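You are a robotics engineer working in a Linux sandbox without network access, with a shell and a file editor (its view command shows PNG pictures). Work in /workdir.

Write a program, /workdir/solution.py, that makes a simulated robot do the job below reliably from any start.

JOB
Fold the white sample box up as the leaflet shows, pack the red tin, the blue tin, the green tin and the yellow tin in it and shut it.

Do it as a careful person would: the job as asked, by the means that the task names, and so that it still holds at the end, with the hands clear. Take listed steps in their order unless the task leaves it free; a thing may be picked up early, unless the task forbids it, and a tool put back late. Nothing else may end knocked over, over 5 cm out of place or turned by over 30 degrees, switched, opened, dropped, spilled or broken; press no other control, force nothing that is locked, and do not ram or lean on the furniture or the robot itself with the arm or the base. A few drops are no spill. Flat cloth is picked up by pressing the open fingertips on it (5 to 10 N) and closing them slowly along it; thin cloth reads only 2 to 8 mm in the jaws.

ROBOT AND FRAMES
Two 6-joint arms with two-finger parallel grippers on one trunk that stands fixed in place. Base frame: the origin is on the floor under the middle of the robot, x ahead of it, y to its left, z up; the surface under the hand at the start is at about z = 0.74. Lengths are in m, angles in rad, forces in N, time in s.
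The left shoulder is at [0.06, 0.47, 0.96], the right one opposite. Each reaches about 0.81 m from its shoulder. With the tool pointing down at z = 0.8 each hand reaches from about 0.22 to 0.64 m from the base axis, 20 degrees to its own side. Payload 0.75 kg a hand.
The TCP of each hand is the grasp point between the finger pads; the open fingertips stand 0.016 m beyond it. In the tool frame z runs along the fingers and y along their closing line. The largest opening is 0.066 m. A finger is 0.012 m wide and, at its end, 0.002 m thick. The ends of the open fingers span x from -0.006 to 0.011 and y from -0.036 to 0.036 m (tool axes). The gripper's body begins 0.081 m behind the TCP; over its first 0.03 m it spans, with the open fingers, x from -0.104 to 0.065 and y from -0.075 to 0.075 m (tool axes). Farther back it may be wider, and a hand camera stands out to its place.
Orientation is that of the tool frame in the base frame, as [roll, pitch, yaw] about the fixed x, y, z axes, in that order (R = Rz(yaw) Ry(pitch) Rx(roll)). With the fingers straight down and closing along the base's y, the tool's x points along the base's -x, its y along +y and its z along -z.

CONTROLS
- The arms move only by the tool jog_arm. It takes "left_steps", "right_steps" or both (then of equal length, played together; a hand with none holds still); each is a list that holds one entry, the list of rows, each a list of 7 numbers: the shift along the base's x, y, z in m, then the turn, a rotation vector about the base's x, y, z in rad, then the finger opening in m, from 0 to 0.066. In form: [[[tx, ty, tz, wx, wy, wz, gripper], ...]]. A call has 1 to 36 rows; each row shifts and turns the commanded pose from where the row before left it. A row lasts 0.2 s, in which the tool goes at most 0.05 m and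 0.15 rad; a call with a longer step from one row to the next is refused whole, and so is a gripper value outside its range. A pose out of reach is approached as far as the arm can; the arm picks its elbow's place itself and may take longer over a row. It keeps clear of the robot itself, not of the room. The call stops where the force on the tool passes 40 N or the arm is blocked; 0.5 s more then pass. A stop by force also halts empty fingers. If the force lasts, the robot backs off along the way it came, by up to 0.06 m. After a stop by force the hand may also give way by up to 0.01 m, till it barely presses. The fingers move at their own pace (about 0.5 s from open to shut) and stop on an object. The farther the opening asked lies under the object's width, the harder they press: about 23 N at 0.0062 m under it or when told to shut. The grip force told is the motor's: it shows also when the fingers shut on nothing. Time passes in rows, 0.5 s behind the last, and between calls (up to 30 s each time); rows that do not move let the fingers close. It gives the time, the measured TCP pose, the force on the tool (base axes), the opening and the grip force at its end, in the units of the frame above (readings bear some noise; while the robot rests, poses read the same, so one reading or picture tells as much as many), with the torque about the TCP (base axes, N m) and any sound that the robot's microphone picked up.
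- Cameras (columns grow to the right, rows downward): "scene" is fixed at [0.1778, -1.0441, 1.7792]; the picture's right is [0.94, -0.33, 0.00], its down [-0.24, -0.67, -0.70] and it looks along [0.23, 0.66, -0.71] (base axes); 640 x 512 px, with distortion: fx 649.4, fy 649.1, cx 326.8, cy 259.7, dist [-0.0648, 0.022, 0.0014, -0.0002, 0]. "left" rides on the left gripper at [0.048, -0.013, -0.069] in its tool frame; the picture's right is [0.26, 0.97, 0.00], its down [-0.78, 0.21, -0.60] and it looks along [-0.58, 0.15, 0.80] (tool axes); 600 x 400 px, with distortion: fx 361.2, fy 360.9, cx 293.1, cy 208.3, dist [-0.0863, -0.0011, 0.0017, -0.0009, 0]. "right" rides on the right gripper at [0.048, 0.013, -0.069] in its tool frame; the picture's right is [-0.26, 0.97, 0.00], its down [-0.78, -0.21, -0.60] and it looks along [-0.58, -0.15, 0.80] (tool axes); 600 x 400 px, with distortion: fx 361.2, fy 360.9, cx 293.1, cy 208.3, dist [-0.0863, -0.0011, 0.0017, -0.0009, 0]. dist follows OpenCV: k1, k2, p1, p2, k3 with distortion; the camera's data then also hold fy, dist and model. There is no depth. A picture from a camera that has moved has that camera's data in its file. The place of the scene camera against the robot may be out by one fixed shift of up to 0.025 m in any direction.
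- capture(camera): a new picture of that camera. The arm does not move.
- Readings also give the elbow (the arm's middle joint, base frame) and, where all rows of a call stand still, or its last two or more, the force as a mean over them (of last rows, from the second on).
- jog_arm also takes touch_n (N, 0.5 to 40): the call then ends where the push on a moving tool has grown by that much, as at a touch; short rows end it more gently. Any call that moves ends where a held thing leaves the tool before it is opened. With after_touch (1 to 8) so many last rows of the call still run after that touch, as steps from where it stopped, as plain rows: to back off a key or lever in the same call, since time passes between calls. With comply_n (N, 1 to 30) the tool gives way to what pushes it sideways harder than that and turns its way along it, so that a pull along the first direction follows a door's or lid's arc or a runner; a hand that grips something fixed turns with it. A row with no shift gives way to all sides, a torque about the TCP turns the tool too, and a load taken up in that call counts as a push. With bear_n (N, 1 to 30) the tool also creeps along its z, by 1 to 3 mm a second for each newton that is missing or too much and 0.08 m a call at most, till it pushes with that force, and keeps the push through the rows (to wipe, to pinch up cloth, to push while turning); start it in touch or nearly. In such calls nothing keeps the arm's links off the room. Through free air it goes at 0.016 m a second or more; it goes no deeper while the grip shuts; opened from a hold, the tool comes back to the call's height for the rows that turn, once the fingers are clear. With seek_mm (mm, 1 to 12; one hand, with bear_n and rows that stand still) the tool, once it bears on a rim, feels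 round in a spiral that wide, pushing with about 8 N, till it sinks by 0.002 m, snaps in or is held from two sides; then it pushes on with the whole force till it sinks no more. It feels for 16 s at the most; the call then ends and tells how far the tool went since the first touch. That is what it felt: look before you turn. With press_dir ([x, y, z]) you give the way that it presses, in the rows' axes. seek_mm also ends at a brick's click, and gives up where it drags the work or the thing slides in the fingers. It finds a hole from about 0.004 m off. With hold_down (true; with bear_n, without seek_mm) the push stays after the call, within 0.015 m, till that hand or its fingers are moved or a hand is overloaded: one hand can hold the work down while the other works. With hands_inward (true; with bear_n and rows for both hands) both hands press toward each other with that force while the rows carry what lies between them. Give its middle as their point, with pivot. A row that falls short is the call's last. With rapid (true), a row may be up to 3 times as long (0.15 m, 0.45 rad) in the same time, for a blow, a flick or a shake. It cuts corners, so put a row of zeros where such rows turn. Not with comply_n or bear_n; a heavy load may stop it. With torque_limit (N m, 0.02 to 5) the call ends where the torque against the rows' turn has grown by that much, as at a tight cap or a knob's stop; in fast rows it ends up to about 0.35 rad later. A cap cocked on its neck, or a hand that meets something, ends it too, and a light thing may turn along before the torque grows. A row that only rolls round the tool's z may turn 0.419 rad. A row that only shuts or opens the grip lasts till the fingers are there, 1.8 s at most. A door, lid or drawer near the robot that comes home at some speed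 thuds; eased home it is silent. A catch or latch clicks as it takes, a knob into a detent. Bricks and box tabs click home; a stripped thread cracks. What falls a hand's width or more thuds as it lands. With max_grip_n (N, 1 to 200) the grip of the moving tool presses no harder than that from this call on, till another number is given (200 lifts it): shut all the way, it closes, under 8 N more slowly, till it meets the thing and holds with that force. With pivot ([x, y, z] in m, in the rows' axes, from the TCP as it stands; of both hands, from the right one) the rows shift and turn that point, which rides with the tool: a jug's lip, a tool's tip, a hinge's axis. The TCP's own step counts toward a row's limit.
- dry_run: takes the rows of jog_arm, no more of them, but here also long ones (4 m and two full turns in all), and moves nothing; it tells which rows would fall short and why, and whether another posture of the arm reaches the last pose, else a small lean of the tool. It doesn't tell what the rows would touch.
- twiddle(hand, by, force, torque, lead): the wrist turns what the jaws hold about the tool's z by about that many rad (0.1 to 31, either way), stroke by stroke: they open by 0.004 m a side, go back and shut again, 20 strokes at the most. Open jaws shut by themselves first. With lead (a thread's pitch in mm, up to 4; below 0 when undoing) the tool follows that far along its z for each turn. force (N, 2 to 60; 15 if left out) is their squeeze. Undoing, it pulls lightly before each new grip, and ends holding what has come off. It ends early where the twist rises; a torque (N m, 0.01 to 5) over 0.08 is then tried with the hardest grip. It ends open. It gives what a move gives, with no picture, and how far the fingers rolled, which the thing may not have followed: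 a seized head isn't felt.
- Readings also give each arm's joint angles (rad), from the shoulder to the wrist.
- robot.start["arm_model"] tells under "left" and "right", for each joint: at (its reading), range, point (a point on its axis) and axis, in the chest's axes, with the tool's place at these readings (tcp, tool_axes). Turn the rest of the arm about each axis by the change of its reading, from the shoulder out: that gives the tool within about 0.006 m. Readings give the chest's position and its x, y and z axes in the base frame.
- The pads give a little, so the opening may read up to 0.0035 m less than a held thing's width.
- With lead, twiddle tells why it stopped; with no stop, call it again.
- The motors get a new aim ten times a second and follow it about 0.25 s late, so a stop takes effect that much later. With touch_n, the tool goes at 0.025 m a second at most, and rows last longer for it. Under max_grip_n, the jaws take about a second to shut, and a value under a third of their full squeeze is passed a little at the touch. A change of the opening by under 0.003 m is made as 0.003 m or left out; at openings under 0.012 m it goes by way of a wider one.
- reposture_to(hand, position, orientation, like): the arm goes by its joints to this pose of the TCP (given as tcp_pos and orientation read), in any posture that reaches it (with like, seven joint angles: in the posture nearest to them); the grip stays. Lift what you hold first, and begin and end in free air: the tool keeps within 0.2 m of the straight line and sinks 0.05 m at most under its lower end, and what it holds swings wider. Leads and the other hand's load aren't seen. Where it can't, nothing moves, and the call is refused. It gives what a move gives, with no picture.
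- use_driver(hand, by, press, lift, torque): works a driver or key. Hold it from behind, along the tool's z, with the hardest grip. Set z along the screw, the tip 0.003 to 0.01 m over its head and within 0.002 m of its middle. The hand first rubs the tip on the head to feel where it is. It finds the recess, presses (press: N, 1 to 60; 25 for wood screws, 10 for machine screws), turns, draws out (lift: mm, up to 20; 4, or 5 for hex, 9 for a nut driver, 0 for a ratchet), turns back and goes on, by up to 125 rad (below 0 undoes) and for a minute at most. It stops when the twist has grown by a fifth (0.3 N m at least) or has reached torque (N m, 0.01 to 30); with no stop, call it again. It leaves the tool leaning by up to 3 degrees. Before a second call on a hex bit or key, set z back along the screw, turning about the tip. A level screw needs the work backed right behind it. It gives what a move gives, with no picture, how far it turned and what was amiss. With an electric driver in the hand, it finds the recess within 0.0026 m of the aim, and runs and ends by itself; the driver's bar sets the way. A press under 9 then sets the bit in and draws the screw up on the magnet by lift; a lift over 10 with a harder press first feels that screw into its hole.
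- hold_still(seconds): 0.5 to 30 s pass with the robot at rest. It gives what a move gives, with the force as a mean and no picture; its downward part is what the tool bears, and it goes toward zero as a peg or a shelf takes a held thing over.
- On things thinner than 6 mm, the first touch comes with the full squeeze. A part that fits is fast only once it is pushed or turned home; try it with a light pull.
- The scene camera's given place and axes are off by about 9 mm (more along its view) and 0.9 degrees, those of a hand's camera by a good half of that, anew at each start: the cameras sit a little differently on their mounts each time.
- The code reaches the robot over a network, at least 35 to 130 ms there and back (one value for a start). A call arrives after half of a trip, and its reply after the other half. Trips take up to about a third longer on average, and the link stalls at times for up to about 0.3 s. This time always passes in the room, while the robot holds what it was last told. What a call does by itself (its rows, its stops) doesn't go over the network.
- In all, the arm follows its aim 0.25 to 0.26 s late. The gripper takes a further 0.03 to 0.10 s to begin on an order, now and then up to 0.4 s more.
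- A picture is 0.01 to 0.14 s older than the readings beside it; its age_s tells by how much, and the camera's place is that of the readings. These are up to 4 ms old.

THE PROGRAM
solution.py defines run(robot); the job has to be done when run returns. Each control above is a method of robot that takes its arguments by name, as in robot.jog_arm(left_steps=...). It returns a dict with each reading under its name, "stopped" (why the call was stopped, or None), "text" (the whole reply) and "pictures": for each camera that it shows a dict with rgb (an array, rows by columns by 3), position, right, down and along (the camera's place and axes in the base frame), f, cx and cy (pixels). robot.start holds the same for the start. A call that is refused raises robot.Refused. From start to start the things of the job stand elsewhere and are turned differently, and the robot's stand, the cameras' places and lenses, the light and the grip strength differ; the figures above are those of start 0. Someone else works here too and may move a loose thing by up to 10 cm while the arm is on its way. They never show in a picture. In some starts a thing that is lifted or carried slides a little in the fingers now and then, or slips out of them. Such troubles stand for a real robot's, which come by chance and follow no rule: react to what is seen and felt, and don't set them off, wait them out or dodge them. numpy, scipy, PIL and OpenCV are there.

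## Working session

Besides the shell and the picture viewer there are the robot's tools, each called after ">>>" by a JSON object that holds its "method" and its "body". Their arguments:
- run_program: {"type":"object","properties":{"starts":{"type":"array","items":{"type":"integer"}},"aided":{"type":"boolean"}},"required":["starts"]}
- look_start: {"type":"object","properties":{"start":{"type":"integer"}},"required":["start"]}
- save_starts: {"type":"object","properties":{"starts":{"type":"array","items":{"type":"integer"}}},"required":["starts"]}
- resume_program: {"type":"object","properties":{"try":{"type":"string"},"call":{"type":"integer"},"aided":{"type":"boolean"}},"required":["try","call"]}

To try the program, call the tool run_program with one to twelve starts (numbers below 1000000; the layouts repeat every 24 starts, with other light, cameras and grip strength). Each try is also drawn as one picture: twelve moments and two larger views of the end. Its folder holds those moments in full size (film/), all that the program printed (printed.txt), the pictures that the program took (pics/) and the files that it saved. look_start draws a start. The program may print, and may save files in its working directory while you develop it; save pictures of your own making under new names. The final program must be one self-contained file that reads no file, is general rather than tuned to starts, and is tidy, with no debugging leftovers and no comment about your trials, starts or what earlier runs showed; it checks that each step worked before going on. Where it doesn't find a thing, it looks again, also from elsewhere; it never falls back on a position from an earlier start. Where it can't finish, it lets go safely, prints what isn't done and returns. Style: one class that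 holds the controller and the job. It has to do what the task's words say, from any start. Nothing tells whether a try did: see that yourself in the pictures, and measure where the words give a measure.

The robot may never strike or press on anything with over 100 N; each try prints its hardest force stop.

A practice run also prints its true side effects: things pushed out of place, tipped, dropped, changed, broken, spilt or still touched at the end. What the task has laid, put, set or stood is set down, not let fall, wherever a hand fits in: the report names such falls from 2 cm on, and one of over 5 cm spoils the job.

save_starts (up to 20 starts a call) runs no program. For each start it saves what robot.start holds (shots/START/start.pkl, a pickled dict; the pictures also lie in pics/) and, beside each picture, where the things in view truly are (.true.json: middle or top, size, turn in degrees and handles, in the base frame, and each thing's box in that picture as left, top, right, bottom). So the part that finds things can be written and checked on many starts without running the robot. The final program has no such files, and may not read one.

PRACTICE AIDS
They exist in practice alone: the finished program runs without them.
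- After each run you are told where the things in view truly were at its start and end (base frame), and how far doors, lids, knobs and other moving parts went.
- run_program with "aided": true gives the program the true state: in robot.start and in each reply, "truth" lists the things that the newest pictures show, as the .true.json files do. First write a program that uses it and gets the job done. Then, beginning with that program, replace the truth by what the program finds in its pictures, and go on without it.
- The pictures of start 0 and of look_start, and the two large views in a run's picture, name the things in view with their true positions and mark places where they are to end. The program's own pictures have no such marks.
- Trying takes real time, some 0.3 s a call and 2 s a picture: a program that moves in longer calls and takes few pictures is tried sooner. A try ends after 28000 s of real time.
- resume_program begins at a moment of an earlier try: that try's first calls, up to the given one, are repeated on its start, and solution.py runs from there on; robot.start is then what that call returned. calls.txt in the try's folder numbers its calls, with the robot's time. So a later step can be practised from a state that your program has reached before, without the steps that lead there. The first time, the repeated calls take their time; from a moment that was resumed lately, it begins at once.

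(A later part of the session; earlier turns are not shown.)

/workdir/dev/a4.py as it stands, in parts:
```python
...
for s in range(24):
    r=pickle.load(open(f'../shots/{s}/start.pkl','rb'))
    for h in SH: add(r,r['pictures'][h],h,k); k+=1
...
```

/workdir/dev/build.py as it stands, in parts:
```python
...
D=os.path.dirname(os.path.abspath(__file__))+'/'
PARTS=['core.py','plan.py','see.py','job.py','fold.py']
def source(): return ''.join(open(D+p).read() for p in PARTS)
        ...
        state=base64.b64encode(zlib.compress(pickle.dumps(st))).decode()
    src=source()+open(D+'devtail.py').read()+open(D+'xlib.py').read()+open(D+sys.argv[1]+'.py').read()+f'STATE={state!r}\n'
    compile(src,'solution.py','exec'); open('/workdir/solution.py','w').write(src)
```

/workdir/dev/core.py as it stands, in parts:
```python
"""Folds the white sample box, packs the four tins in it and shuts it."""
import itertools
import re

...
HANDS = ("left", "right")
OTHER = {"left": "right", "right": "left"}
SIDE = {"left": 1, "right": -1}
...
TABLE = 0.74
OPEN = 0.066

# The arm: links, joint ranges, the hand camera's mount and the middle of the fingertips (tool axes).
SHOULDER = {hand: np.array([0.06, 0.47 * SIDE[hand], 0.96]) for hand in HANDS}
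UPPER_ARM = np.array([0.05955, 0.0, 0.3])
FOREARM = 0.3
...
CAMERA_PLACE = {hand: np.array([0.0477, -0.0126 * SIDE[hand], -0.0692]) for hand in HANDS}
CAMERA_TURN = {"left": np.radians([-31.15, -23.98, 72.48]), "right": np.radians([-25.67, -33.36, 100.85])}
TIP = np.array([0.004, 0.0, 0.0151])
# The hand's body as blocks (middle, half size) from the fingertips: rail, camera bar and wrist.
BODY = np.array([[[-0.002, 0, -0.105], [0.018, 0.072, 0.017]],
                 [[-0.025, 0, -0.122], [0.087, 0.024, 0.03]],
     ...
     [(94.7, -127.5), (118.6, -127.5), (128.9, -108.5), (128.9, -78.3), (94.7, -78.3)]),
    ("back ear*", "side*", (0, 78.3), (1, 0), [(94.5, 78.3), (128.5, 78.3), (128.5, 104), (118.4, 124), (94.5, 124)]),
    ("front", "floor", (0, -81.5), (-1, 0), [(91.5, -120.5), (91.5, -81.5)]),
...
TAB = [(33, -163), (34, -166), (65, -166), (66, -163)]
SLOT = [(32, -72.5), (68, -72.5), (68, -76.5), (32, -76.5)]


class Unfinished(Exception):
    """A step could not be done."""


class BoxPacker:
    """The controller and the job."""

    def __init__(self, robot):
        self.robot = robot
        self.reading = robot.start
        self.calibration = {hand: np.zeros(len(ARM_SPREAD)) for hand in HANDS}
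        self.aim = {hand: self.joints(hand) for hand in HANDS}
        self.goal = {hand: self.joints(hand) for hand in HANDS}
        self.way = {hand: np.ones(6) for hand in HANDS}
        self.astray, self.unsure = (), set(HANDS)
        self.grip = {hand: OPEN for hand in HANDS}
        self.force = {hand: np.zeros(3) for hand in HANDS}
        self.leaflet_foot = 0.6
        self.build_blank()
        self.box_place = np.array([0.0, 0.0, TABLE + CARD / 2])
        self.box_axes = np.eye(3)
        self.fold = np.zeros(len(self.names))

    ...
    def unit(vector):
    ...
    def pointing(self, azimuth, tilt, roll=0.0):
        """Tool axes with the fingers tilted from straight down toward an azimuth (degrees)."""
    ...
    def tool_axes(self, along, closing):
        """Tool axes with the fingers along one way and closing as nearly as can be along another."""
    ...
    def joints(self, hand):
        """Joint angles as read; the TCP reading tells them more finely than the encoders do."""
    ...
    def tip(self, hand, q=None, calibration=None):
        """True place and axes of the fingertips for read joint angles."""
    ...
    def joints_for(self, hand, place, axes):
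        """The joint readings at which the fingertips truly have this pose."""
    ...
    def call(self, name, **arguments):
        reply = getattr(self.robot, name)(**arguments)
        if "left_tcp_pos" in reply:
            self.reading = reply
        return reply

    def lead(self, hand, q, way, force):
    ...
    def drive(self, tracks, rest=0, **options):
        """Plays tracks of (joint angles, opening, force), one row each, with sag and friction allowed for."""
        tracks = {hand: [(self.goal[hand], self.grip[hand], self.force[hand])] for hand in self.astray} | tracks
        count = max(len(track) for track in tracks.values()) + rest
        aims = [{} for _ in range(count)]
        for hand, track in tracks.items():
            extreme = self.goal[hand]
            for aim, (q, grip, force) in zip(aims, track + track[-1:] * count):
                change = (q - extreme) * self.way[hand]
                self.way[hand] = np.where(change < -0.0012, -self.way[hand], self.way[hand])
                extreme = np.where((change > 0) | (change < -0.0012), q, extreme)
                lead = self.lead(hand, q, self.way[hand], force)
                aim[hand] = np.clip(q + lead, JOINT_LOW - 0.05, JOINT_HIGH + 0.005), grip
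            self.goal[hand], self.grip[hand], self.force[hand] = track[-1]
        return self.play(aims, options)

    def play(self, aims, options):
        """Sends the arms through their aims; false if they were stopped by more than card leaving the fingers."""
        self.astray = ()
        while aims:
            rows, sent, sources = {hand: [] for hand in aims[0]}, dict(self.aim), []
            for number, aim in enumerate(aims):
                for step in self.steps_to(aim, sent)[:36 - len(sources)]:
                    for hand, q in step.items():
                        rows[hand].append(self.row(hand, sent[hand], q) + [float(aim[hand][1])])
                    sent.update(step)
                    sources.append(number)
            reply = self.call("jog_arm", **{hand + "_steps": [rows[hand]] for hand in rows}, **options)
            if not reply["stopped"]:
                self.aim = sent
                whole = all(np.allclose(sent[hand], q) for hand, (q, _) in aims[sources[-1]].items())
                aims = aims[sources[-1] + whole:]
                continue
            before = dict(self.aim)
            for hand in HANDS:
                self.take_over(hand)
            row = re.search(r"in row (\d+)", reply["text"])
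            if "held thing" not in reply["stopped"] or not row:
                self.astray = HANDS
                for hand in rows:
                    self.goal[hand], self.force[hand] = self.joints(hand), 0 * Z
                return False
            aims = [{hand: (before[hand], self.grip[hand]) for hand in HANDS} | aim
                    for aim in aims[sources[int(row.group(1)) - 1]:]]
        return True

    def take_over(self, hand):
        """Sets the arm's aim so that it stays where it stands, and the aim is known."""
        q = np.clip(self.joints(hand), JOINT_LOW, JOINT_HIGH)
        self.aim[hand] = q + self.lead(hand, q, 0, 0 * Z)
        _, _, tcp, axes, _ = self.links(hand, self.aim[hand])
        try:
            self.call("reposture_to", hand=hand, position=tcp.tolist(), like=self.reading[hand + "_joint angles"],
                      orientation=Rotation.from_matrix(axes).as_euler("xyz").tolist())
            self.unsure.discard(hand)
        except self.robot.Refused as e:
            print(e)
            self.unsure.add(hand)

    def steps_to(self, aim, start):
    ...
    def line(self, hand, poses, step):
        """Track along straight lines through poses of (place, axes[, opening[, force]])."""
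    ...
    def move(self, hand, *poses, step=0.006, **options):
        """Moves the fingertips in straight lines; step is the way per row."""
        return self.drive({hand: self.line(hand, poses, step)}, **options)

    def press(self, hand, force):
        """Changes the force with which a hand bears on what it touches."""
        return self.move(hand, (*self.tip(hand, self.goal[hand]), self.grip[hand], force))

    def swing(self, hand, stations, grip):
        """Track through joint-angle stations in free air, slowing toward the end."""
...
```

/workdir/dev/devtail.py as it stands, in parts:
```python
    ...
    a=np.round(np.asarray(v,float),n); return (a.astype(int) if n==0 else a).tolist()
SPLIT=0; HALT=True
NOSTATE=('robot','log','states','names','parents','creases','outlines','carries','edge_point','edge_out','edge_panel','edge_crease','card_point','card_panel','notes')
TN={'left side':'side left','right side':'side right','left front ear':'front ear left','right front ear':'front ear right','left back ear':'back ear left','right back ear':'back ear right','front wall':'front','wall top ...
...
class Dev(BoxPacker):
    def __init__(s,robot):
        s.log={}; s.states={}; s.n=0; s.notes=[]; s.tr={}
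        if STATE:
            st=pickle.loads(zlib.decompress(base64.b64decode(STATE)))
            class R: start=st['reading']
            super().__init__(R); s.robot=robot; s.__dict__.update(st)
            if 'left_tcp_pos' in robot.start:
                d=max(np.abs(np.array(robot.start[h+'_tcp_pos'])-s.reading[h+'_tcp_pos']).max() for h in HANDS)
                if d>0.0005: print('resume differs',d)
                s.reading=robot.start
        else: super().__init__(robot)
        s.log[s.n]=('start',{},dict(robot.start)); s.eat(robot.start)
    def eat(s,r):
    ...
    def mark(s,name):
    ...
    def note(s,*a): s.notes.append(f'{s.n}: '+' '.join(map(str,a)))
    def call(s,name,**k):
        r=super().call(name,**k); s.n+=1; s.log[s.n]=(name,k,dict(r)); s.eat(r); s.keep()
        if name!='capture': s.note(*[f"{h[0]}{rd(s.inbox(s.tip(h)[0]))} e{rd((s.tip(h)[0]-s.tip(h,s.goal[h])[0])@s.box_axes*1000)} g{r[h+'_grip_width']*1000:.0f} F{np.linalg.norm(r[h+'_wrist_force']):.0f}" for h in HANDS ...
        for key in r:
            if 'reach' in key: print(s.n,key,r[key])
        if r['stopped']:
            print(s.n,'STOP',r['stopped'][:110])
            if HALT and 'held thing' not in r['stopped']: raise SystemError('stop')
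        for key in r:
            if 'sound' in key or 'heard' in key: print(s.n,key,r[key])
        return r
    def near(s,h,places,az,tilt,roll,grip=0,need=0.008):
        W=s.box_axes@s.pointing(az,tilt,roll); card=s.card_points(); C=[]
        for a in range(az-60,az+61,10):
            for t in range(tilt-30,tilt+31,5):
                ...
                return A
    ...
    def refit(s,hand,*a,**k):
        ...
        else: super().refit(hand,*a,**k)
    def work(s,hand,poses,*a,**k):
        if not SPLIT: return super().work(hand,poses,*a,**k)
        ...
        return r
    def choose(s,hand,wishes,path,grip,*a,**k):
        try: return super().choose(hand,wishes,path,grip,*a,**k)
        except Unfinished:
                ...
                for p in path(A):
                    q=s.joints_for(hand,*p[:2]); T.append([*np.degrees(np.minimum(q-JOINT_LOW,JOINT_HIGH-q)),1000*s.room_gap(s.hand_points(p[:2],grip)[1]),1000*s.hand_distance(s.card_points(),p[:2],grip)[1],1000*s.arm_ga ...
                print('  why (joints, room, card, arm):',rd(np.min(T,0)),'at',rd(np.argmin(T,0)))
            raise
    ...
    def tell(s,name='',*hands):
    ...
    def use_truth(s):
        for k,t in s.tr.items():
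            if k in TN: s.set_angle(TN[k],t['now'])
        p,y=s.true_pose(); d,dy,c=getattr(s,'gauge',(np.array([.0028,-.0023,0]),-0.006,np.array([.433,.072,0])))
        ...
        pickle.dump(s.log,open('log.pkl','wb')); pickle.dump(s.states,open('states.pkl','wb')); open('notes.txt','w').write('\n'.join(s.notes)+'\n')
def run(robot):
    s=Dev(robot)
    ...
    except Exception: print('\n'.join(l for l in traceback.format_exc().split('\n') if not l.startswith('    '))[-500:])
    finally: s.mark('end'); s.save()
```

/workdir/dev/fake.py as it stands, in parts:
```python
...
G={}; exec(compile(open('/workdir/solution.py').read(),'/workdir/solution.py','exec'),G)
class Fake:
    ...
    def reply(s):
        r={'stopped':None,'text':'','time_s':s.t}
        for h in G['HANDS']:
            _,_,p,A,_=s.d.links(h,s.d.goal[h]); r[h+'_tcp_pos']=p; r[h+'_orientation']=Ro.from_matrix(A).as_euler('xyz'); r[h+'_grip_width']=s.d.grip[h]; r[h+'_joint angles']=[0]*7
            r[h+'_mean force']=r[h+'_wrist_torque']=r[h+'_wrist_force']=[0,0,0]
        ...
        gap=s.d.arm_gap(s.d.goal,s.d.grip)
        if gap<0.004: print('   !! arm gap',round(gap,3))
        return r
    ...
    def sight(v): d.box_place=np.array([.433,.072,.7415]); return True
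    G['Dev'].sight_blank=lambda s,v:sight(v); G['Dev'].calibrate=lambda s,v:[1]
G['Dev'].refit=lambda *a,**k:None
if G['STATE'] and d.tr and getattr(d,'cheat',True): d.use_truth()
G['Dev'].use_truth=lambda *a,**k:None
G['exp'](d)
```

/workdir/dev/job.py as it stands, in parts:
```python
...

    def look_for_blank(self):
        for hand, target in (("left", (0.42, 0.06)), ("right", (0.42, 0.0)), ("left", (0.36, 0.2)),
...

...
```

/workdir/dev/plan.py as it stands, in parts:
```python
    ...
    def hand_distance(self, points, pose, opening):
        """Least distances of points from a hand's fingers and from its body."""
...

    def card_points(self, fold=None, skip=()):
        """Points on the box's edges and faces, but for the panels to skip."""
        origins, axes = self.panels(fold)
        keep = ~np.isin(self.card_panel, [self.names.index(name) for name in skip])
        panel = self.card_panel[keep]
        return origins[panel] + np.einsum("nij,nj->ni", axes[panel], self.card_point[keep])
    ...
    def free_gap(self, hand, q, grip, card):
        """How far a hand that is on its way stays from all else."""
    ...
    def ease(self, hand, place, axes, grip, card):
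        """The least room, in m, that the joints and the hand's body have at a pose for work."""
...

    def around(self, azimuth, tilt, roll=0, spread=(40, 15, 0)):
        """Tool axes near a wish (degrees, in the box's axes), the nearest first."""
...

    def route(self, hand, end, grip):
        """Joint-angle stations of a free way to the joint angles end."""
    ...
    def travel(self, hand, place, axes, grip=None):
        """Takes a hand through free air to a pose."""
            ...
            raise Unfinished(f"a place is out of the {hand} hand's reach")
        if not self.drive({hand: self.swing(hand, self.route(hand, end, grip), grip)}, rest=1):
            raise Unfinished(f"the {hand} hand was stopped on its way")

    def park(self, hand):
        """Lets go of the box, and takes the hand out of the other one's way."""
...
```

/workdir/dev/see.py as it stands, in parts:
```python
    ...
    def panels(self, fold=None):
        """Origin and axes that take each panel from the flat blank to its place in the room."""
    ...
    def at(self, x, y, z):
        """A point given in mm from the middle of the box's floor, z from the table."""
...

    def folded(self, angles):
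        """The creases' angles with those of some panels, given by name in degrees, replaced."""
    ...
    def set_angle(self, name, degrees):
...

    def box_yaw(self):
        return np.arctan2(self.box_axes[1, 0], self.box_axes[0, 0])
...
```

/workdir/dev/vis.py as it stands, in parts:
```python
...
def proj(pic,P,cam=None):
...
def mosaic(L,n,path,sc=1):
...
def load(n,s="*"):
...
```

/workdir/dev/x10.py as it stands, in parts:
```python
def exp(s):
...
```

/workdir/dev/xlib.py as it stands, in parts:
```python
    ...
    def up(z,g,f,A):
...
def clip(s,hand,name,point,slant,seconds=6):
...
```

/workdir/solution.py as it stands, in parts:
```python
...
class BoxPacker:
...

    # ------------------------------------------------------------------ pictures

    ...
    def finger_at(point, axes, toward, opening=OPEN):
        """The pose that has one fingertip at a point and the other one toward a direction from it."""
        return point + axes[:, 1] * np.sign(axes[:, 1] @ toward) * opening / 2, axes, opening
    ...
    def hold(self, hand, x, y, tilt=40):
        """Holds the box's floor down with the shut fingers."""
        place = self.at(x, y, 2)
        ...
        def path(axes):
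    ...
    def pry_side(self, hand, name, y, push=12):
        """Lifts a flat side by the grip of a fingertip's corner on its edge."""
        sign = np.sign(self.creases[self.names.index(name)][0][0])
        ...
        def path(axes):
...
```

```bash
cd /workdir && for r in 028 037 034 031; do echo "--- $r"; awk '/^def (crush|exp)\(/{p=1} /^STATE=/{p=0} p' runs/${r}_start7/solution.py | cut -c1-330; done; cat runs/034_start7/notes.txt | grep -v '<travel' | sed -E 's/ (beL|beR)\??=-?[0-9]+//g; s/l\[[^F]*F[0-9]+ //' | cut -c1-170; python3 - <<'E'
import sys; sys.path.insert(0,'dev')
from vis import *
import pickle
L=[]
for s in (0,14,17,19,2,10,18,22,20,16,15,9):
    pic=pickle.load(open(f'shots/{s}/start.pkl','rb'))['pictures']['scene']
    Yy,Xx=np.meshgrid(np.arange(.5,-.4,-.002),np.arange(.75,.15,-.002))
    uv=proj(pic,np.stack([Xx,Yy,0*Xx+.742],-1)).astype(np.float32)
    im=cv2.remap(pic['rgb'],uv[...,0],uv[...,1],cv2.INTER_CUBIC)
    f=lambda x,y:(int((.5-y)/.002),int((.75-x)/.002))
    cv2.rectangle(im,f(.395+.131,.305),f(.395-.131,-.162),(255,0,0),1); cv2.putText(im,str(s),(5,20),0,.7,(255,0,0),2); L.append(im)
mosaic(L,4,'v/a.png')
E
```

```text
--- 028
def crush(s,hand,name,y,F):
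    sign=np.sign(s.creases[s.names.index(name)][0][0]); inward=-sign*s.box_axes[:,0]
    def pose(axes,angle,push):
        point=s.on(name,(sign*121,y,-1.5),angle)+0.0047*axes[:,0]*np.sign(axes[2,0])
        return *s.finger_at(point,axes,inward,0.02),push*s.face(name,angle)
    def path(axes): return [pose(axes,55,0),pose(axes,90,2),pose(axes,120,4),pose(axes,135,6),pose(axes,145,F*.5),pose(axes,152,F*.75),pose(axes,160,F)]
    axes=s.side_axes(hand,sign,path)
    s.come_down(hand,path(axes)[0],0.04); s.work(hand,path(axes)[1:]); s.call('hold_still',seconds=8)
    s.work(hand,[pose(axes,a,0) for a in(135,100,70,55)],0.008); s.lift_off(hand)
def exp(s):
    global SPLIT; SPLIT=1
    s.use_truth(); crush(s,'right','side right',-20,12); s.use_truth(); crush(s,'right','side left',-20,18)
--- 037
def exp(s):
    s.use_truth(); h='right'
    p,A=s.tip(h,s.goal[h])
    s.move(h,(p,A,0,-4*Z),rest=2,max_grip_n=5); s.tell('light',h)
    for f in (8,14):
        s.move(h,(p-0.004*Z,A,0,-f*Z),rest=2); s.tell(f,h); print(s.reading['right_wrist_force'])
    s.snap('left')
    s.move(h,(p,A,0.04,0*Z),rest=2,max_grip_n=200); s.lift_off(h); s.tell()
    s.come_down(h,(s.at(0,-76.5,43),A,0),0.012); s.press(h,-12*Z); s.tell('pressed',h); print(s.reading['text'][-200:]); s.snap('left'); s.lift_off(h)
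    s.look('right',0,-60); s.tell(); s.clear(); s.scene(); s.tell()
--- 034
def exp(s):
    global SPLIT
    s.use_truth(); SPLIT=2
    lock_front(s,'right'); s.refit('right'); s.tell(); s.look('right',0,-60); s.tell()
--- 031
def exp(s):
    global SPLIT
    s.use_truth(); s.lift_off('left'); s.hold('left',30,62); s.use_truth()
    for n in('front ear left',):
        turn_ear(s,'right',n); s.refit('right'); s.tell(n)
    s.clear(); s.hold('left',0,50); s.use_truth(); s.mark('ears')
    assert min(s.angle(n) for n in s.names if 'ear' in n)>65
    A=pry_front(s,'right'); s.refit('right'); s.mark('pried'); s.tell()
    raise_front(s,'right',A); s.refit('right'); s.tell(); s.mark('raised')
    SPLIT=1
    lock_front(s,'right'); s.refit('right'); s.tell(); s.look('right',0,-60)
221: r[0, -149, 42] e[0, -1, 1] g40 F12 box [404, 1, 741] y0 t0 sL=87 feL=83 front=45 rim=25 inner=2 sR=88 feR=84 <come_down
222: r[1, -101, 55] e[1, -2, -1] g40 F16 box [404, 1, 741] y0 t0 sL=87 feL=88 front=74 rim=29 inner=2 sR=88 feR=88 <work
223: r[0, -72, 42] e[0, 0, 1] g43 F5 box [404, 1, 741] y0 t0 sL=87 feL=90 front=91 rim=50 inner=8 sR=88 feR=90 <work
224: r[1, -69, 27] e[1, 1, -1] g38 F16 box [404, 1, 741] y0 t0 sL=90 feL=90 front=90 rim=94 inner=10 sR=90 feR=90 <work
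225: r[1, -70, 22] e[1, 1, 2] g28 F1 box [404, 1, 741] y0 t0 sL=90 feL=89 front=88 rim=97 inner=34 sR=90 feR=89 <work
226: box [405, 2, 741] y0 t0 sL=90 feL=89 front=88 rim=97 inner=35 sR=90 feR=89 <take_over
227: box [405, 2, 741] y0 t0 sL=90 feL=89 front=88 rim=97 inner=34 sR=90 feR=89 <take_over
228: r[1, -70, 23] e[1, 1, 2] g28 F7 box [405, 2, 741] y0 t0 sL=90 feL=89 front=88 rim=97 inner=34 sR=90 feR=89 <work
229: r[2, -69, 10] e[2, 1, 4] g26 F20 box [405, 2, 741] y0 t0 sL=90 feL=89 front=88 rim=98 inner=55 sR=90 feR=89 <work
230: r[2, -70, 9] e[2, 3, 3] g23 F27 box [405, 2, 741] y0 t0 sL=90 feL=89 front=88 rim=97 inner=60 sR=90 feR=89 <work
231: r[2, -71, 9] e[2, 6, 2] g21 F32 box [405, 2, 742] y0 t0 sL=90 feL=89 front=88 rim=91 inner=68 sR=90 feR=89 <work
232: r[2, -73, 9] e[2, 6, 2] g18 F20 box [404, 2, 742] y0 t0 sL=90 feL=89 front=88 rim=83 inner=81 sR=90 feR=89 <work
234: r[2, -77, 10] e[2, 1, 3] g8 F15 box [404, 2, 741] y0 t0 sL=90 feL=90 front=90 rim=71 inner=109 sR=90 feR?=89 <work
235: box [404, 2, 741] y0 t0 sL=90 feL=90 front=90 rim=71 inner=109 sR=90 feR?=89 <lock_front
238: r[1, -79, 10] e[1, 0, 3] g40 F13 box [404, 2, 741] y0 t0 sL=90 feL=90 front=90 rim=70 inner=108 sR=90 feR?=89 <work
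239: r[1, -80, 55] e[1, -1, -2] g40 F9 box [404, 2, 741] y0 t0 sL=90 feL=90 front=90 rim=70 inner=108 sR=90 feR?=89 <lift_off
```

View /workdir/v/a.png

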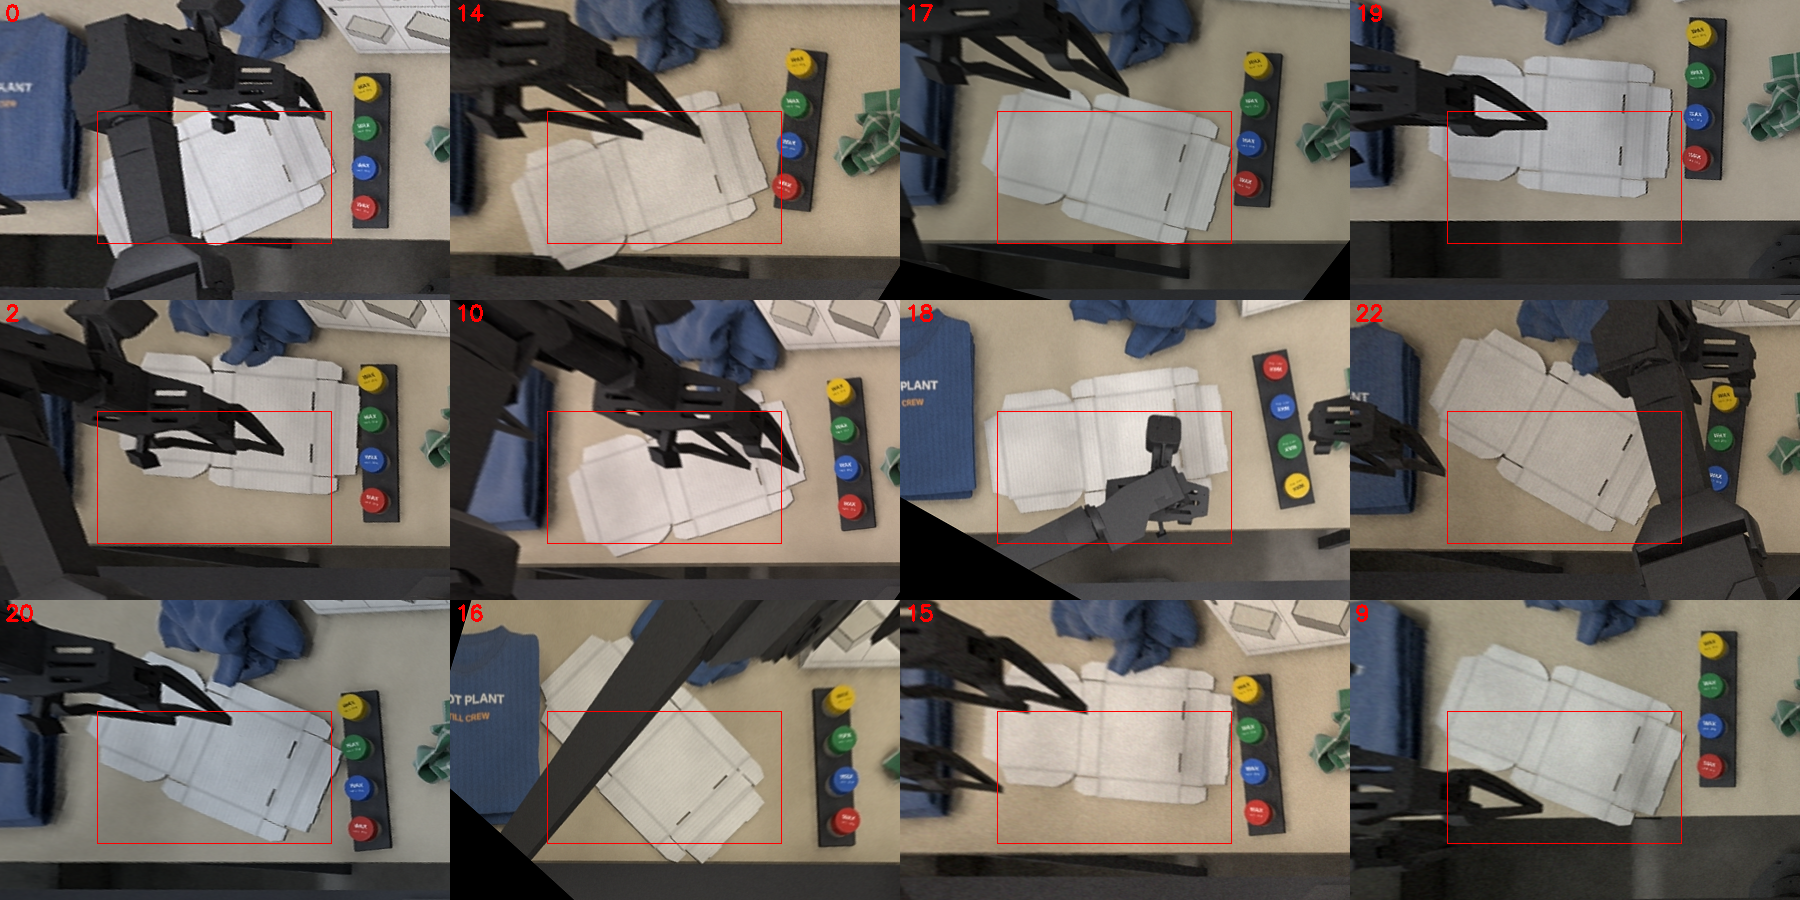

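```bash
cd /workdir && df -h . | tail -1 && mkdir -p old && cp dev/*.py old/ && cat > dev/fold.py <<'E'

    # ------------------------------------------------------------------ handling the box

    @staticmethod
    def finger_at(point, axes, toward, opening=OPEN):
        """The pose that has one fingertip at a point and the other one toward a direction from it."""
        return point + axes[:, 1] * np.sign(axes[:, 1] @ toward) * opening / 2, axes, opening

    def corner_at(self, point, axes, toward, opening=OPEN):
        """The pose that has the lower corner of one fingertip at a point."""
        return self.finger_at(point + CORNER * axes[:, 0] * np.sign(axes[2, 0]), axes, toward, opening)

    @staticmethod
    def shifted(pose, shift):
        return pose[0] + shift, *pose[1:3], 0 * Z

    @staticmethod
    def dwell(pose, seconds):
        return [pose] * round(seconds / ROW)

    def work(self, hand, poses, step=0.006, **options):
        """Moves one hand while the other one, if it holds the box down, bears against its pushes."""
        holder = OTHER[hand]
        tracks = {hand: self.line(hand, poses, step)}
        if self.force[holder][2] == -HOLD:
            tracks[holder] = [(self.goal[holder], self.grip[holder], -HOLD * Z - force * [0.7, 0.7, 0])
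                              for _, _, force in tracks[hand]]
        self.drive(tracks, **options)

    def perform(self, hand, wishes, path, step=0.006, moving=None):
        """Goes to the start of path(axes) and along it, with the first wished axes that suit; returns them."""
        axes = self.choose(hand, wishes, path, moving)
        poses = path(axes)
        self.travel(hand, *poses[0][:3])
        self.work(hand, poses[1:], step)
        return axes

    def lift_off(self, hand, height=0.05):
        place, axes = self.tip(hand, self.goal[hand])
        self.move(hand, (place, axes, self.grip[hand], 0 * Z), (place + 0.006 * Z, axes), (place + height * Z, axes),
                  step=0.012)

    def back_off(self, first):
        """After a stop, lets go of the card and draws the hands back along their fingers."""
        for hand in (first, OTHER[first]):
            place, axes = self.tip(hand)
            if self.free_gap(hand, self.joints(hand), self.grip[hand], self.card_points()) < 0.02:
                opening = min(self.reading[hand + "_grip_width"] + 0.012 * (hand == first), OPEN)
                with contextlib.suppress(Stopped):
                    self.move(hand, *self.dwell((place, axes, max(opening, 0), 0 * Z), 0.6),
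                              (place - 0.04 * axes[:, 2] + 0.01 * Z, axes))

    def slide_box(self, hand):
        """Drags the box under the open fingertips to its working place, square to the robot."""
        start, yaw = self.at(0, 0, 2), self.box_yaw()
        shift = np.r_[self.bench - start[:2], 0]

        def path(axes):
            way = [(start + share * shift, self.turn(-Z * yaw * share) @ axes, OPEN, -5 * Z)
                   for share in np.linspace(0, 1, 7)]
            return [self.shifted(way[0], 0.05 * Z), self.shifted(way[0], 0), way[0], *way, way[-1],
                    self.shifted(way[-1], 0), self.shifted(way[-1], 0.05 * Z)]

        self.perform(hand, self.around(-55 * SIDE[hand] - np.degrees(yaw) / 2, 15, (50, 30)), path, 0.004)
        self.box_place, self.box_axes = self.box_place + shift, np.eye(3)

    def place_box(self, hand):
        """Looks at the box, and slides it to its working place if it is not there."""
        for _ in range(5):
            self.park(OTHER[hand])
            self.look(hand)
            if np.abs(self.box_place[:2] - self.bench).max() < 0.012 and abs(self.box_yaw()) < 0.09:
                return
            if SIDE[hand] * self.box_place[1] < -0.04:
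                self.park(hand)
                hand = OTHER[hand]
            self.slide_box(hand)
        raise Unfinished("the box could not be slid to where both hands reach it")

    def holds(self, hand, x, y):
        miss = np.abs(self.tip(hand)[0] - self.at(x, y, 3))
        return self.force[hand].any() and np.all(miss < [0.015, 0.015, 0.008]) and abs(self.box_yaw()) < 0.12

    def hold(self, hand, x, y):
        """Holds the box's floor down with the shut fingers."""
        if self.holds(hand, x, y):
            return
        self.park(OTHER[hand])
        if self.force[hand].any():
            self.lift_off(hand, 0.07)
        self.place_box(hand)
        self.park(OTHER[hand])
        place = self.at(x, y, 2)
        self.perform(hand, self.around(-80 * SIDE[hand], 40),
                     lambda axes: [(place + height * Z, axes, 0) for height in (0.06, 0.006, 0.002, 0)], 0.01)
        self.press(hand, -HOLD * Z)

    def achieve(self, what, hand, spot, panels, done, act, tries=6):
        """With the box held down at a spot, looks at some panels and acts on them until they are seen to be done."""
        for attempt in range(tries + 1):
            try:
                self.hold(OTHER[hand], *spot)
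                self.look(hand)
                if done():
                    return
                if attempt < tries and self.holds(OTHER[hand], *spot):
                    self.touched = panels
                    act()
            except Stopped:
                self.back_off(hand)
        raise Unfinished(what)

    # ------------------------------------------------------------------ sides and ears

    def side_wishes(self, hand, sign):
        lean = self.turn(self.box_axes[:, 1] * np.radians(6 * sign))
        return [lean @ axes for axes in self.around(-90 * SIDE[hand], 30, (0, 10))]

    def pry_side(self, hand, name, sign):
        """Lifts a flat side by the grip of a fingertip's corner on its edge."""
        inward = -sign * self.box_axes[:, 0]

        def pose(axes, depth, angle, push=0, lift=0):
            point = self.on(name, (sign * (130.8 - depth), 5, -1.5), angle)
            return *self.corner_at(point, axes, inward), self.panel_axes(name, angle) @ [-sign * push, 0, lift]

        def path(axes):
            first, last = pose(axes, -6, 0), pose(axes, 1, 35)
            return [self.shifted(first, 0.02 * Z), *self.dwell(first, 0.6), pose(axes, -4, 0, 0, -3),
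                    pose(axes, 1, 0, 12, -4), *(pose(axes, 1, angle, 12, 4) for angle in (5, 15, 25, 35)),
                    last, self.shifted(last, -0.015 * inward), self.shifted(last, 0.012 * Z - 0.015 * inward)]

        self.perform(hand, self.side_wishes(hand, sign), path, 0.003)
        self.expect({name: 15})

    def sweep_side(self, hand, name, sign):
        """Sweeps a side that is off the table past upright with the inside of a finger."""
        inward, now = -sign * self.box_axes[:, 0], self.angle(name)

        def pose(axes, angle, push=0):
            point = self.on(name, (sign * 130.8, -30, -1.5), angle) - 0.012 * Z
            if angle > 90:
                point = self.on(name, (sign * 118.8, -30, -1.5), angle)
            point[2] = max(point[2], TABLE + 0.001)
            return *self.finger_at(point, axes, inward), push * self.face(name, max(angle, 60))

        def path(axes):
            first = pose(axes, now)
            return [self.shifted(first, 0.03 * Z - 0.009 * inward),
                    *self.dwell(self.shifted(first, -0.009 * inward), 0.6), first,
                    *(pose(axes, angle, 5) for angle in np.linspace(now, 125, 10)), *self.dwell(pose(axes, 125, 5), 1),
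                    pose(axes, 90), pose(axes, 50), self.shifted(pose(axes, 50), 0.035 * Z)]

        self.perform(hand, self.side_wishes(hand, sign), path, 0.005)
        self.expect({name: 65})

    def crease_side(self, hand, name, sign):
        """Presses a side nearly flat onto the floor, so that it springs back to upright."""
        inward, now = -sign * self.box_axes[:, 0], self.angle(name)

        def pose(axes, angle, push=0, off=0):
            point = self.on(name, (sign * 121, -30, -1.5), angle) - off * inward
            return *self.corner_at(point, axes, inward, 0.02 + off), push * self.face(name, angle)

        def path(axes):
            first, last = pose(axes, now, 0, 0.012), pose(axes, 85, 0, 0.008)
            return [self.shifted(first, 0.03 * Z), first, pose(axes, max(now, 90), 2),
                    *(pose(axes, angle, push) for angle, push in ((120, 4), (135, 6), (145, 8), (152, 12))),
                    *self.dwell(pose(axes, 160, 16), 8), pose(axes, 135), pose(axes, 100), pose(axes, 85), last,
                    self.shifted(last, 0.03 * Z)]

        self.perform(hand, self.side_wishes(hand, sign), path, 0.005)
        self.expect({name: 88, name.replace("side", "front ear"): -42, name.replace("side", "back ear"): -42})

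    def fold_side(self, which):
        name, sign = "side " + which, -SIDE[which]

        def act():
            angle = self.angle(name)
            (self.pry_side if angle < 8 else self.sweep_side if angle < 50 else self.crease_side)("right", name, sign)

        self.achieve(f"the {which} side is not upright", "right", (0, 10),
                     (name, "front ear " + which, "back ear " + which), lambda: self.angle(name) > 84, act, 10)

    def turn_ear(self, hand, name, side):
        """Pinches an ear from above and turns it well past square."""
        x, y = np.sign(self.outlines[self.names.index(name)].mean(0))
        first = max(self.angle(name), -10)

        def pose(axes, ear, wall, opening=0.001):
            return (self.on(name, (x * 119, y * 105, 0), {name: ear, side: wall}),
                    self.turn(Z * np.radians(x * y * max(ear, -10))) @ axes, opening)

        def path(axes):
            start, end = pose(axes, self.angle(name), self.angle(side), 0.04), pose(axes, 85, 90, 0.03)
            return [self.shifted(start, 0.03 * Z), *self.dwell(start, 0.4),
                    *self.dwell(pose(axes, first, self.angle(side)), 0.8),
                    *(pose(axes, ear, 84) for ear in np.linspace(first, 148, 9)[1:]),
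                    *self.dwell(pose(axes, 148, 84), 4), pose(axes, 125, 85), pose(axes, 105, 86), pose(axes, 85, 90),
                    *self.dwell(end, 0.8), self.shifted(end, 0.03 * Z)]

        self.perform(hand, self.around(90, 0, (0, 0)), path)
        self.expect({name: 85})

    def fold_ear(self, end, which):
        name, side = f"{end} ear {which}", "side " + which
        hand, spot = ("right", (30, 62)) if end == "front" else ("left", (30, -58))
        self.achieve(f"the {which} {end} ear is not folded in", hand, spot, (side, name),
                     lambda: self.angle(name) > 74, lambda: self.turn_ear(hand, name, side), 4)

    # ------------------------------------------------------------------ the double front wall

    @staticmethod
    def front_at(angles):
        return dict(zip(FRONT, angles))

    def pry_front(self, hand):
        """Lifts the inner wall's edge off the table by the grip of a fingertip's corner."""
        inward = self.box_axes[:, 1]

        def pose(axes, depth, angle, push=0, lift=0):
            angles = self.front_at((0, 0.55 * angle, 0.45 * angle))
            return (*self.corner_at(self.on("inner", (0, depth - 163, -1.5), angles), axes, inward),
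                    self.panel_axes("inner", angles) @ [0, push, lift])

        def path(axes):
            first, last = pose(axes, -6, 0), pose(axes, 1, 70)
            return [self.shifted(first, 0.03 * Z), *self.dwell(first, 0.6), pose(axes, -4, 0, 0, -3),
                    pose(axes, 1, 0, 10, -4), *(pose(axes, 1, angle, 10, 5) for angle in (8, 20, 35, 50)),
                    *self.dwell(pose(axes, 1, 70, 10, 5), 2.4), last, self.shifted(last, -0.025 * inward)]

        lean = self.turn(self.box_axes[:, 0] * np.radians(8))
        self.perform(hand, [lean @ axes for axes in self.around(0, 5, (0, 10))], path, 0.003)
        self.expect(self.front_at((2, 20, 8)))

    def raise_front(self, hand):
        """Gets a fingertip under the lifted edge and pushes the front wall up."""
        inward = self.box_axes[:, 1]
        under = self.on("inner", (0, -149.5, -1.5)) * [1, 1, 0] + (TABLE + 0.003) * Z

        def pose(axes, angles, push=2.5):
            angles = self.front_at(angles)
            return (*self.finger_at(self.on("inner", (0, -147.5, -1.5), angles), axes, inward, 0.036),
                    push * self.face("inner", angles))

        def path(axes):
            first, last = self.finger_at(under, axes, inward, 0.036), pose(axes, (45, 15, 6), 0)
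            return [self.shifted(first, 0.04 * Z - 0.02 * inward),
                    *self.dwell(self.shifted(first, -0.02 * inward), 0.6), first,
                    *(pose(axes, angles) for angles in ((20, 25, 10), (45, 30, 12), (70, 30, 12))),
                    *self.dwell(pose(axes, (88, 32, 12)), 3), pose(axes, (70, 20, 8), 0), last,
                    self.shifted(last, 0.05 * Z)]

        self.perform(hand, [self.box_axes @ self.pointing(90, 40, 90)], path, 0.005)
        self.expect(self.front_at((50, 26, 4)))

    def roll_front(self, hand):
        """Rolls the inner wall over the ears with one finger while the other one backs the front wall."""
        across, inward, _ = self.box_axes.T
        now = [self.angle(name) for name in FRONT]

        def between(axes, near, far):
            closing = self.unit(far - near)
            return ((near + far) / 2, self.tool_axes(np.cross(closing, across), closing * (axes[:, 1] @ inward)),
                    np.linalg.norm(far - near))

        def behind(axes, angles, off=0):
            far = self.on("inner", (0, -152.5, -1.5 - off), self.front_at(angles))
            return between(axes, far - 0.04 * self.unit(inward + Z), far)

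        def astride(axes, angles, height, off):
            total, angles = sum(angles), self.front_at(angles)
            push = self.unit(self.face("inner", angles) * [1, total < 180, 1])
            return (*between(axes, self.on("front", (0, -81.5 - height, -1.5 - off), angles),
                             self.on("inner", (0, -152.5, -1.5), angles)),
                    push * np.interp(total, [140, 180, 220, 260], [3, 5, 4, 0]))

        def path(axes):
            first = behind(axes, now if sum(now) < 110 else (now[0], 25, 5), 14)
            return [self.shifted(first, 0.03 * Z), first, behind(axes, (max(now[0], 55), 28, 5)),
                    behind(axes, (max(now[0], 72), 32, 6)),
                    *(astride(axes, angles, height, off) for *angles, height, off in (
                        (85, 42, 8, 30, 4), (86, 60, 10, 26, 3), (86, 78, 12, 22, 2), (86, 95, 14, 20, 2),
                        (87, 97, 28, 18, 1), (88, 96, 42, 17, 1))),
                    *(self.over_front(axes, *stage) for stage in (
                        (15, 26, 4), (5.5, 26, 3), (5.5, 26, 3), (5.5, 26, 0), (6, 21, -1), (6, 21, -1),
                        (7, 17, -2), (7, 17, -2), (7, 13, -2), (7, 10, 0)))]

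        return self.perform(hand, self.around(0, 0, (0, 0)), path, 0.004, "front")

    def over_front(self, axes, height, opening, push):
        """The pose with the fingers straight down on both sides of the front wall, the outer one against it."""
        return (self.at(0, opening / 2 - 83.5, height), self.tool_axes(self.box_axes @ [0, -0.04, -1], axes[:, 1]),
                opening / 1000, -push * Z)

    def lock_front(self, hand):
        """Squeezes the rolled wall together, then pushes it down with a light grip until its tabs click."""
        if sum(self.angle(name) for name in FRONT) < 240:
            axes = self.roll_front(hand)
        else:
            axes = self.perform(hand, self.around(0, 0, (0, 0)), lambda axes: [
                self.shifted(self.over_front(axes, height, 50, 0), -0.006 * self.box_axes[:, 1]) for height in (60, 7)])
        place, axes = self.over_front(axes, 7, 10, 0)[:2]
        self.work(hand, self.dwell((place, axes, 0, 0 * Z), 2.4))
        try:
            self.move(hand, (place, axes, 0, -4 * Z), rest=2, max_grip_n=5)
            for push in (8, 14):
                self.move(hand, (place - 0.004 * Z, axes, 0, -push * Z), rest=2)
        finally:
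            self.move(hand, (place, axes, 0.03, 0 * Z), rest=3, max_grip_n=200)
        self.lift_off(hand)
        self.expect(self.front_at((89, 82, 97)) | {name + which: 90 for name in ("side ", "front ear ")
                                                   for which in HANDS})

    def fold_front(self):
        def act():
            if self.on("inner", (0, -163, -1.5))[2] < TABLE + 0.009:
                self.pry_front("right")
            elif self.angle("front") < 30:
                self.raise_front("right")
            else:
                self.lock_front("right")

        self.clicks = 0
        self.achieve("the front wall is not locked", "right", (0, 50), FRONT,
                     lambda: self.clicks > 1 and sum(self.angle(name) for name in FRONT) > 255, act, 9)

    # ------------------------------------------------------------------ back wall, wings and flap

    @staticmethod
    def lid_at(back, lid, flap=None):
        return {"back": back, "lid": lid} | ({} if flap is None else {"flap": flap})

    def pry_lid(self, hand):
        """Lifts the flat lid by a fingertip on the edge of its flap."""
        def pose(axes, depth, angle, push=0.0, lift=0):
            angles = self.lid_at(0, angle, 0)
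            lean = self.turn(self.box_axes[:, 0] * np.radians(-np.interp(angle, [0, 12, 55, 85], [13, 30, 22, 5])))
            return (*self.finger_at(self.on("flap", (0, 300.5 - depth, -1.5), angles), lean @ axes, -Y),
                    self.panel_axes("lid", angles) @ [0, -push, lift])

        def lift(axes):
            return [self.shifted(pose(axes, -6, 0), 0.03 * Z), *self.dwell(pose(axes, -6, 0), 0.6),
                    pose(axes, -4, 0, 0, -3), pose(axes, 1, 0, 7, -4), pose(axes, 1, 2, 7, 1), pose(axes, 1, 6, 5, 1)]

        axes = self.perform(hand, self.around(0, 0, (0, 10)), lift, 0.003)
        self.work(hand, [*(pose(axes, 2, angle, 2, 1) for angle in (12, 25, 45, 65)),
                         *self.dwell(pose(axes, 2, 85, 2, 1), 3.6), pose(axes, 0, 85), pose(axes, -25, 80)], 0.008)
        self.expect(self.lid_at(0, 40))

    def pull_lid(self, hand):
        """Pinches the lid from its end and pulls the back wall off the table by it."""
        now = self.angle("back"), self.angle("lid")

        def pose(axes, back, lid, opening=0.0, pull=0, y=262):
            angles = self.lid_at(back, lid)
            lid_axes = self.panel_axes("lid", angles)
            return (self.on("lid", (0, y, 0), angles), lid_axes @ self.panel_axes("lid").T @ axes, opening,
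                    pull * lid_axes[:, 1])

        def path(axes):
            return [pose(axes, *now, OPEN, 0, 320), pose(axes, *now, OPEN), *self.dwell(pose(axes, *now), 0.8),
                    pose(axes, 5, 50, 0, 4), pose(axes, 25, 48, 0, 5), pose(axes, 45, 40, 0, 5),
                    *self.dwell(pose(axes, 65, 30, 0, 6), 3.6), pose(axes, 55, 25), pose(axes, 35, 27),
                    *self.dwell(pose(axes, 35, 27, 0.05), 0.8), pose(axes, 35, 27, 0.05, 0, 320)]

        self.perform(hand, [self.tool_axes(-self.panel_axes("lid")[:, 1], self.face("lid"))], path, 0.008, "back")
        self.expect(self.lid_at(30, 33))

    def push_back(self, hand):
        """Slides the shut fingers down behind the lid and pushes the back wall upright."""
        now = self.angle("back")
        axes = self.box_axes @ self.pointing(-90, 38, 180)

        def pose(name, y, back, lid, off=5, push=0):
            angles = self.lid_at(back, lid)
            return self.on(name, (0, y, -off), angles), axes, 0, push * self.face(name, angles)

        self.travel(hand, *pose("lid", 325, now, self.angle("lid"), 40)[:3])
        self.work(hand, [pose("lid", 255, now, self.angle("lid"), 15), pose("lid", 220, now, 80 - now),
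                         pose("lid", 140, now, 80 - now, 8), pose("back", 120, now, 0, 12),
                         pose("back", 114, now + 10, 0, 7, 3), pose("back", 112, 70, 0, 5, 4),
                         *self.dwell(pose("back", 110, 90, 0, 5, 6), 4.6), pose("back", 112, 70, 0),
                         (self.at(0, 170, 50), axes), (self.at(0, 260, 90), axes)], 0.008)
        self.expect(self.lid_at(45, 25))

    def fold_back(self):
        def act():
            if self.angle("back") + self.angle("lid") < 20:
                self.pry_lid("left")
            elif self.angle("back") < 18:
                self.pull_lid("left")
            else:
                self.push_back("left")

        self.achieve("the back wall is not folded up", "left", (0, 12), ("back", "lid", "flap"),
                     lambda: self.angle("back") > 38, act, 8)

    def twist(self, hand, name, point, bent, rest, lean=0):
        """Pinches a wing or the flap from the lid's end and turns it to the angles bent, then back to those of rest."""
        start = {panel: self.angle(panel) for panel in bent}

        def pose(axes, angles, opening=0.001):
            share = (angles[name] - start[name]) / (bent[name] - start[name])
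            turn = self.panel_axes(name, angles) @ self.turn(Z * np.radians(lean) * share) @ self.panel_axes(name).T
            return self.on(name, point, angles), turn @ axes, opening

        def turning(axes, first, last, count):
            return [pose(axes, {panel: first[panel] + (last[panel] - first[panel]) * k / count for panel in first})
                    for k in range(1, count + 1)]

        def path(axes):
            first, last = pose(axes, start, 0.05), pose(axes, rest, 0.03)
            return [self.shifted(first, -0.035 * axes[:, 2]), *self.dwell(first, 0.4),
                    *self.dwell(pose(axes, start), 0.8), *turning(axes, start, bent, 9),
                    *self.dwell(pose(axes, bent), 3), *turning(axes, bent, rest, 4), *self.dwell(last, 0.8),
                    self.shifted(last, -0.045 * last[1][:, 2])]

        self.perform(hand, [self.tool_axes(-self.panel_axes(name)[:, 1], self.face(name))], path, 0.008, "back")
        self.expect(rest)

    def clip_wing(self, hand, name, sign):
        """Squeezes a half-folded wing flat onto the lid, so that it springs back to square."""
        now, upright = self.angle(name), {"lid": 82 - self.angle("back")}

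        def pose(axes, wing, inset, off=0, lid=upright):
            angles = lid | {name: wing}
            near = self.on("lid", (sign * (87.2 - inset), 240, -1.5 - off), angles)
            far = self.on(name, (sign * 109, 240, -1.5 - off), angles)
            down, closing = -self.panel_axes("lid", angles)[:, 1], self.unit(far - near)
            inward = sign * np.cross(down, closing)
            tool = self.tool_axes(down + 0.29 * inward, closing * axes[1, 1])
            return ((near + far) / 2 - CORNER * tool[:, 0] * np.sign(tool[:, 0] @ inward), tool,
                    np.linalg.norm(far - near))

        def path(axes):
            first, flat = pose(axes, now, 8, 12, {}), pose(axes, 175, 22)[:2]
            away = self.shifted(first, -0.03 * first[1][:, 2])
            return [away, first, pose(axes, now, 8, 0, {}), pose(axes, now, 8),
                    *(pose(axes, wing, np.interp(wing, [now, 150], [8, 22])) for wing in np.linspace(now, 165, 9)[1:]),
                    *self.dwell((*flat, 0), 2.4), *self.dwell((*flat, 0.02), 0.6),
                    *(pose(axes, wing, 18, 6) for wing in (140, 115, 90)), away]

        self.perform(hand, self.around(0, 0, (0, 0)), path, 0.006, "back")
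        self.expect({name: 95, "lid": 32})

    def fold_wing(self, which):
        name, sign = "wing " + which, -SIDE[which]

        def act():
            if self.angle(name) < 55:
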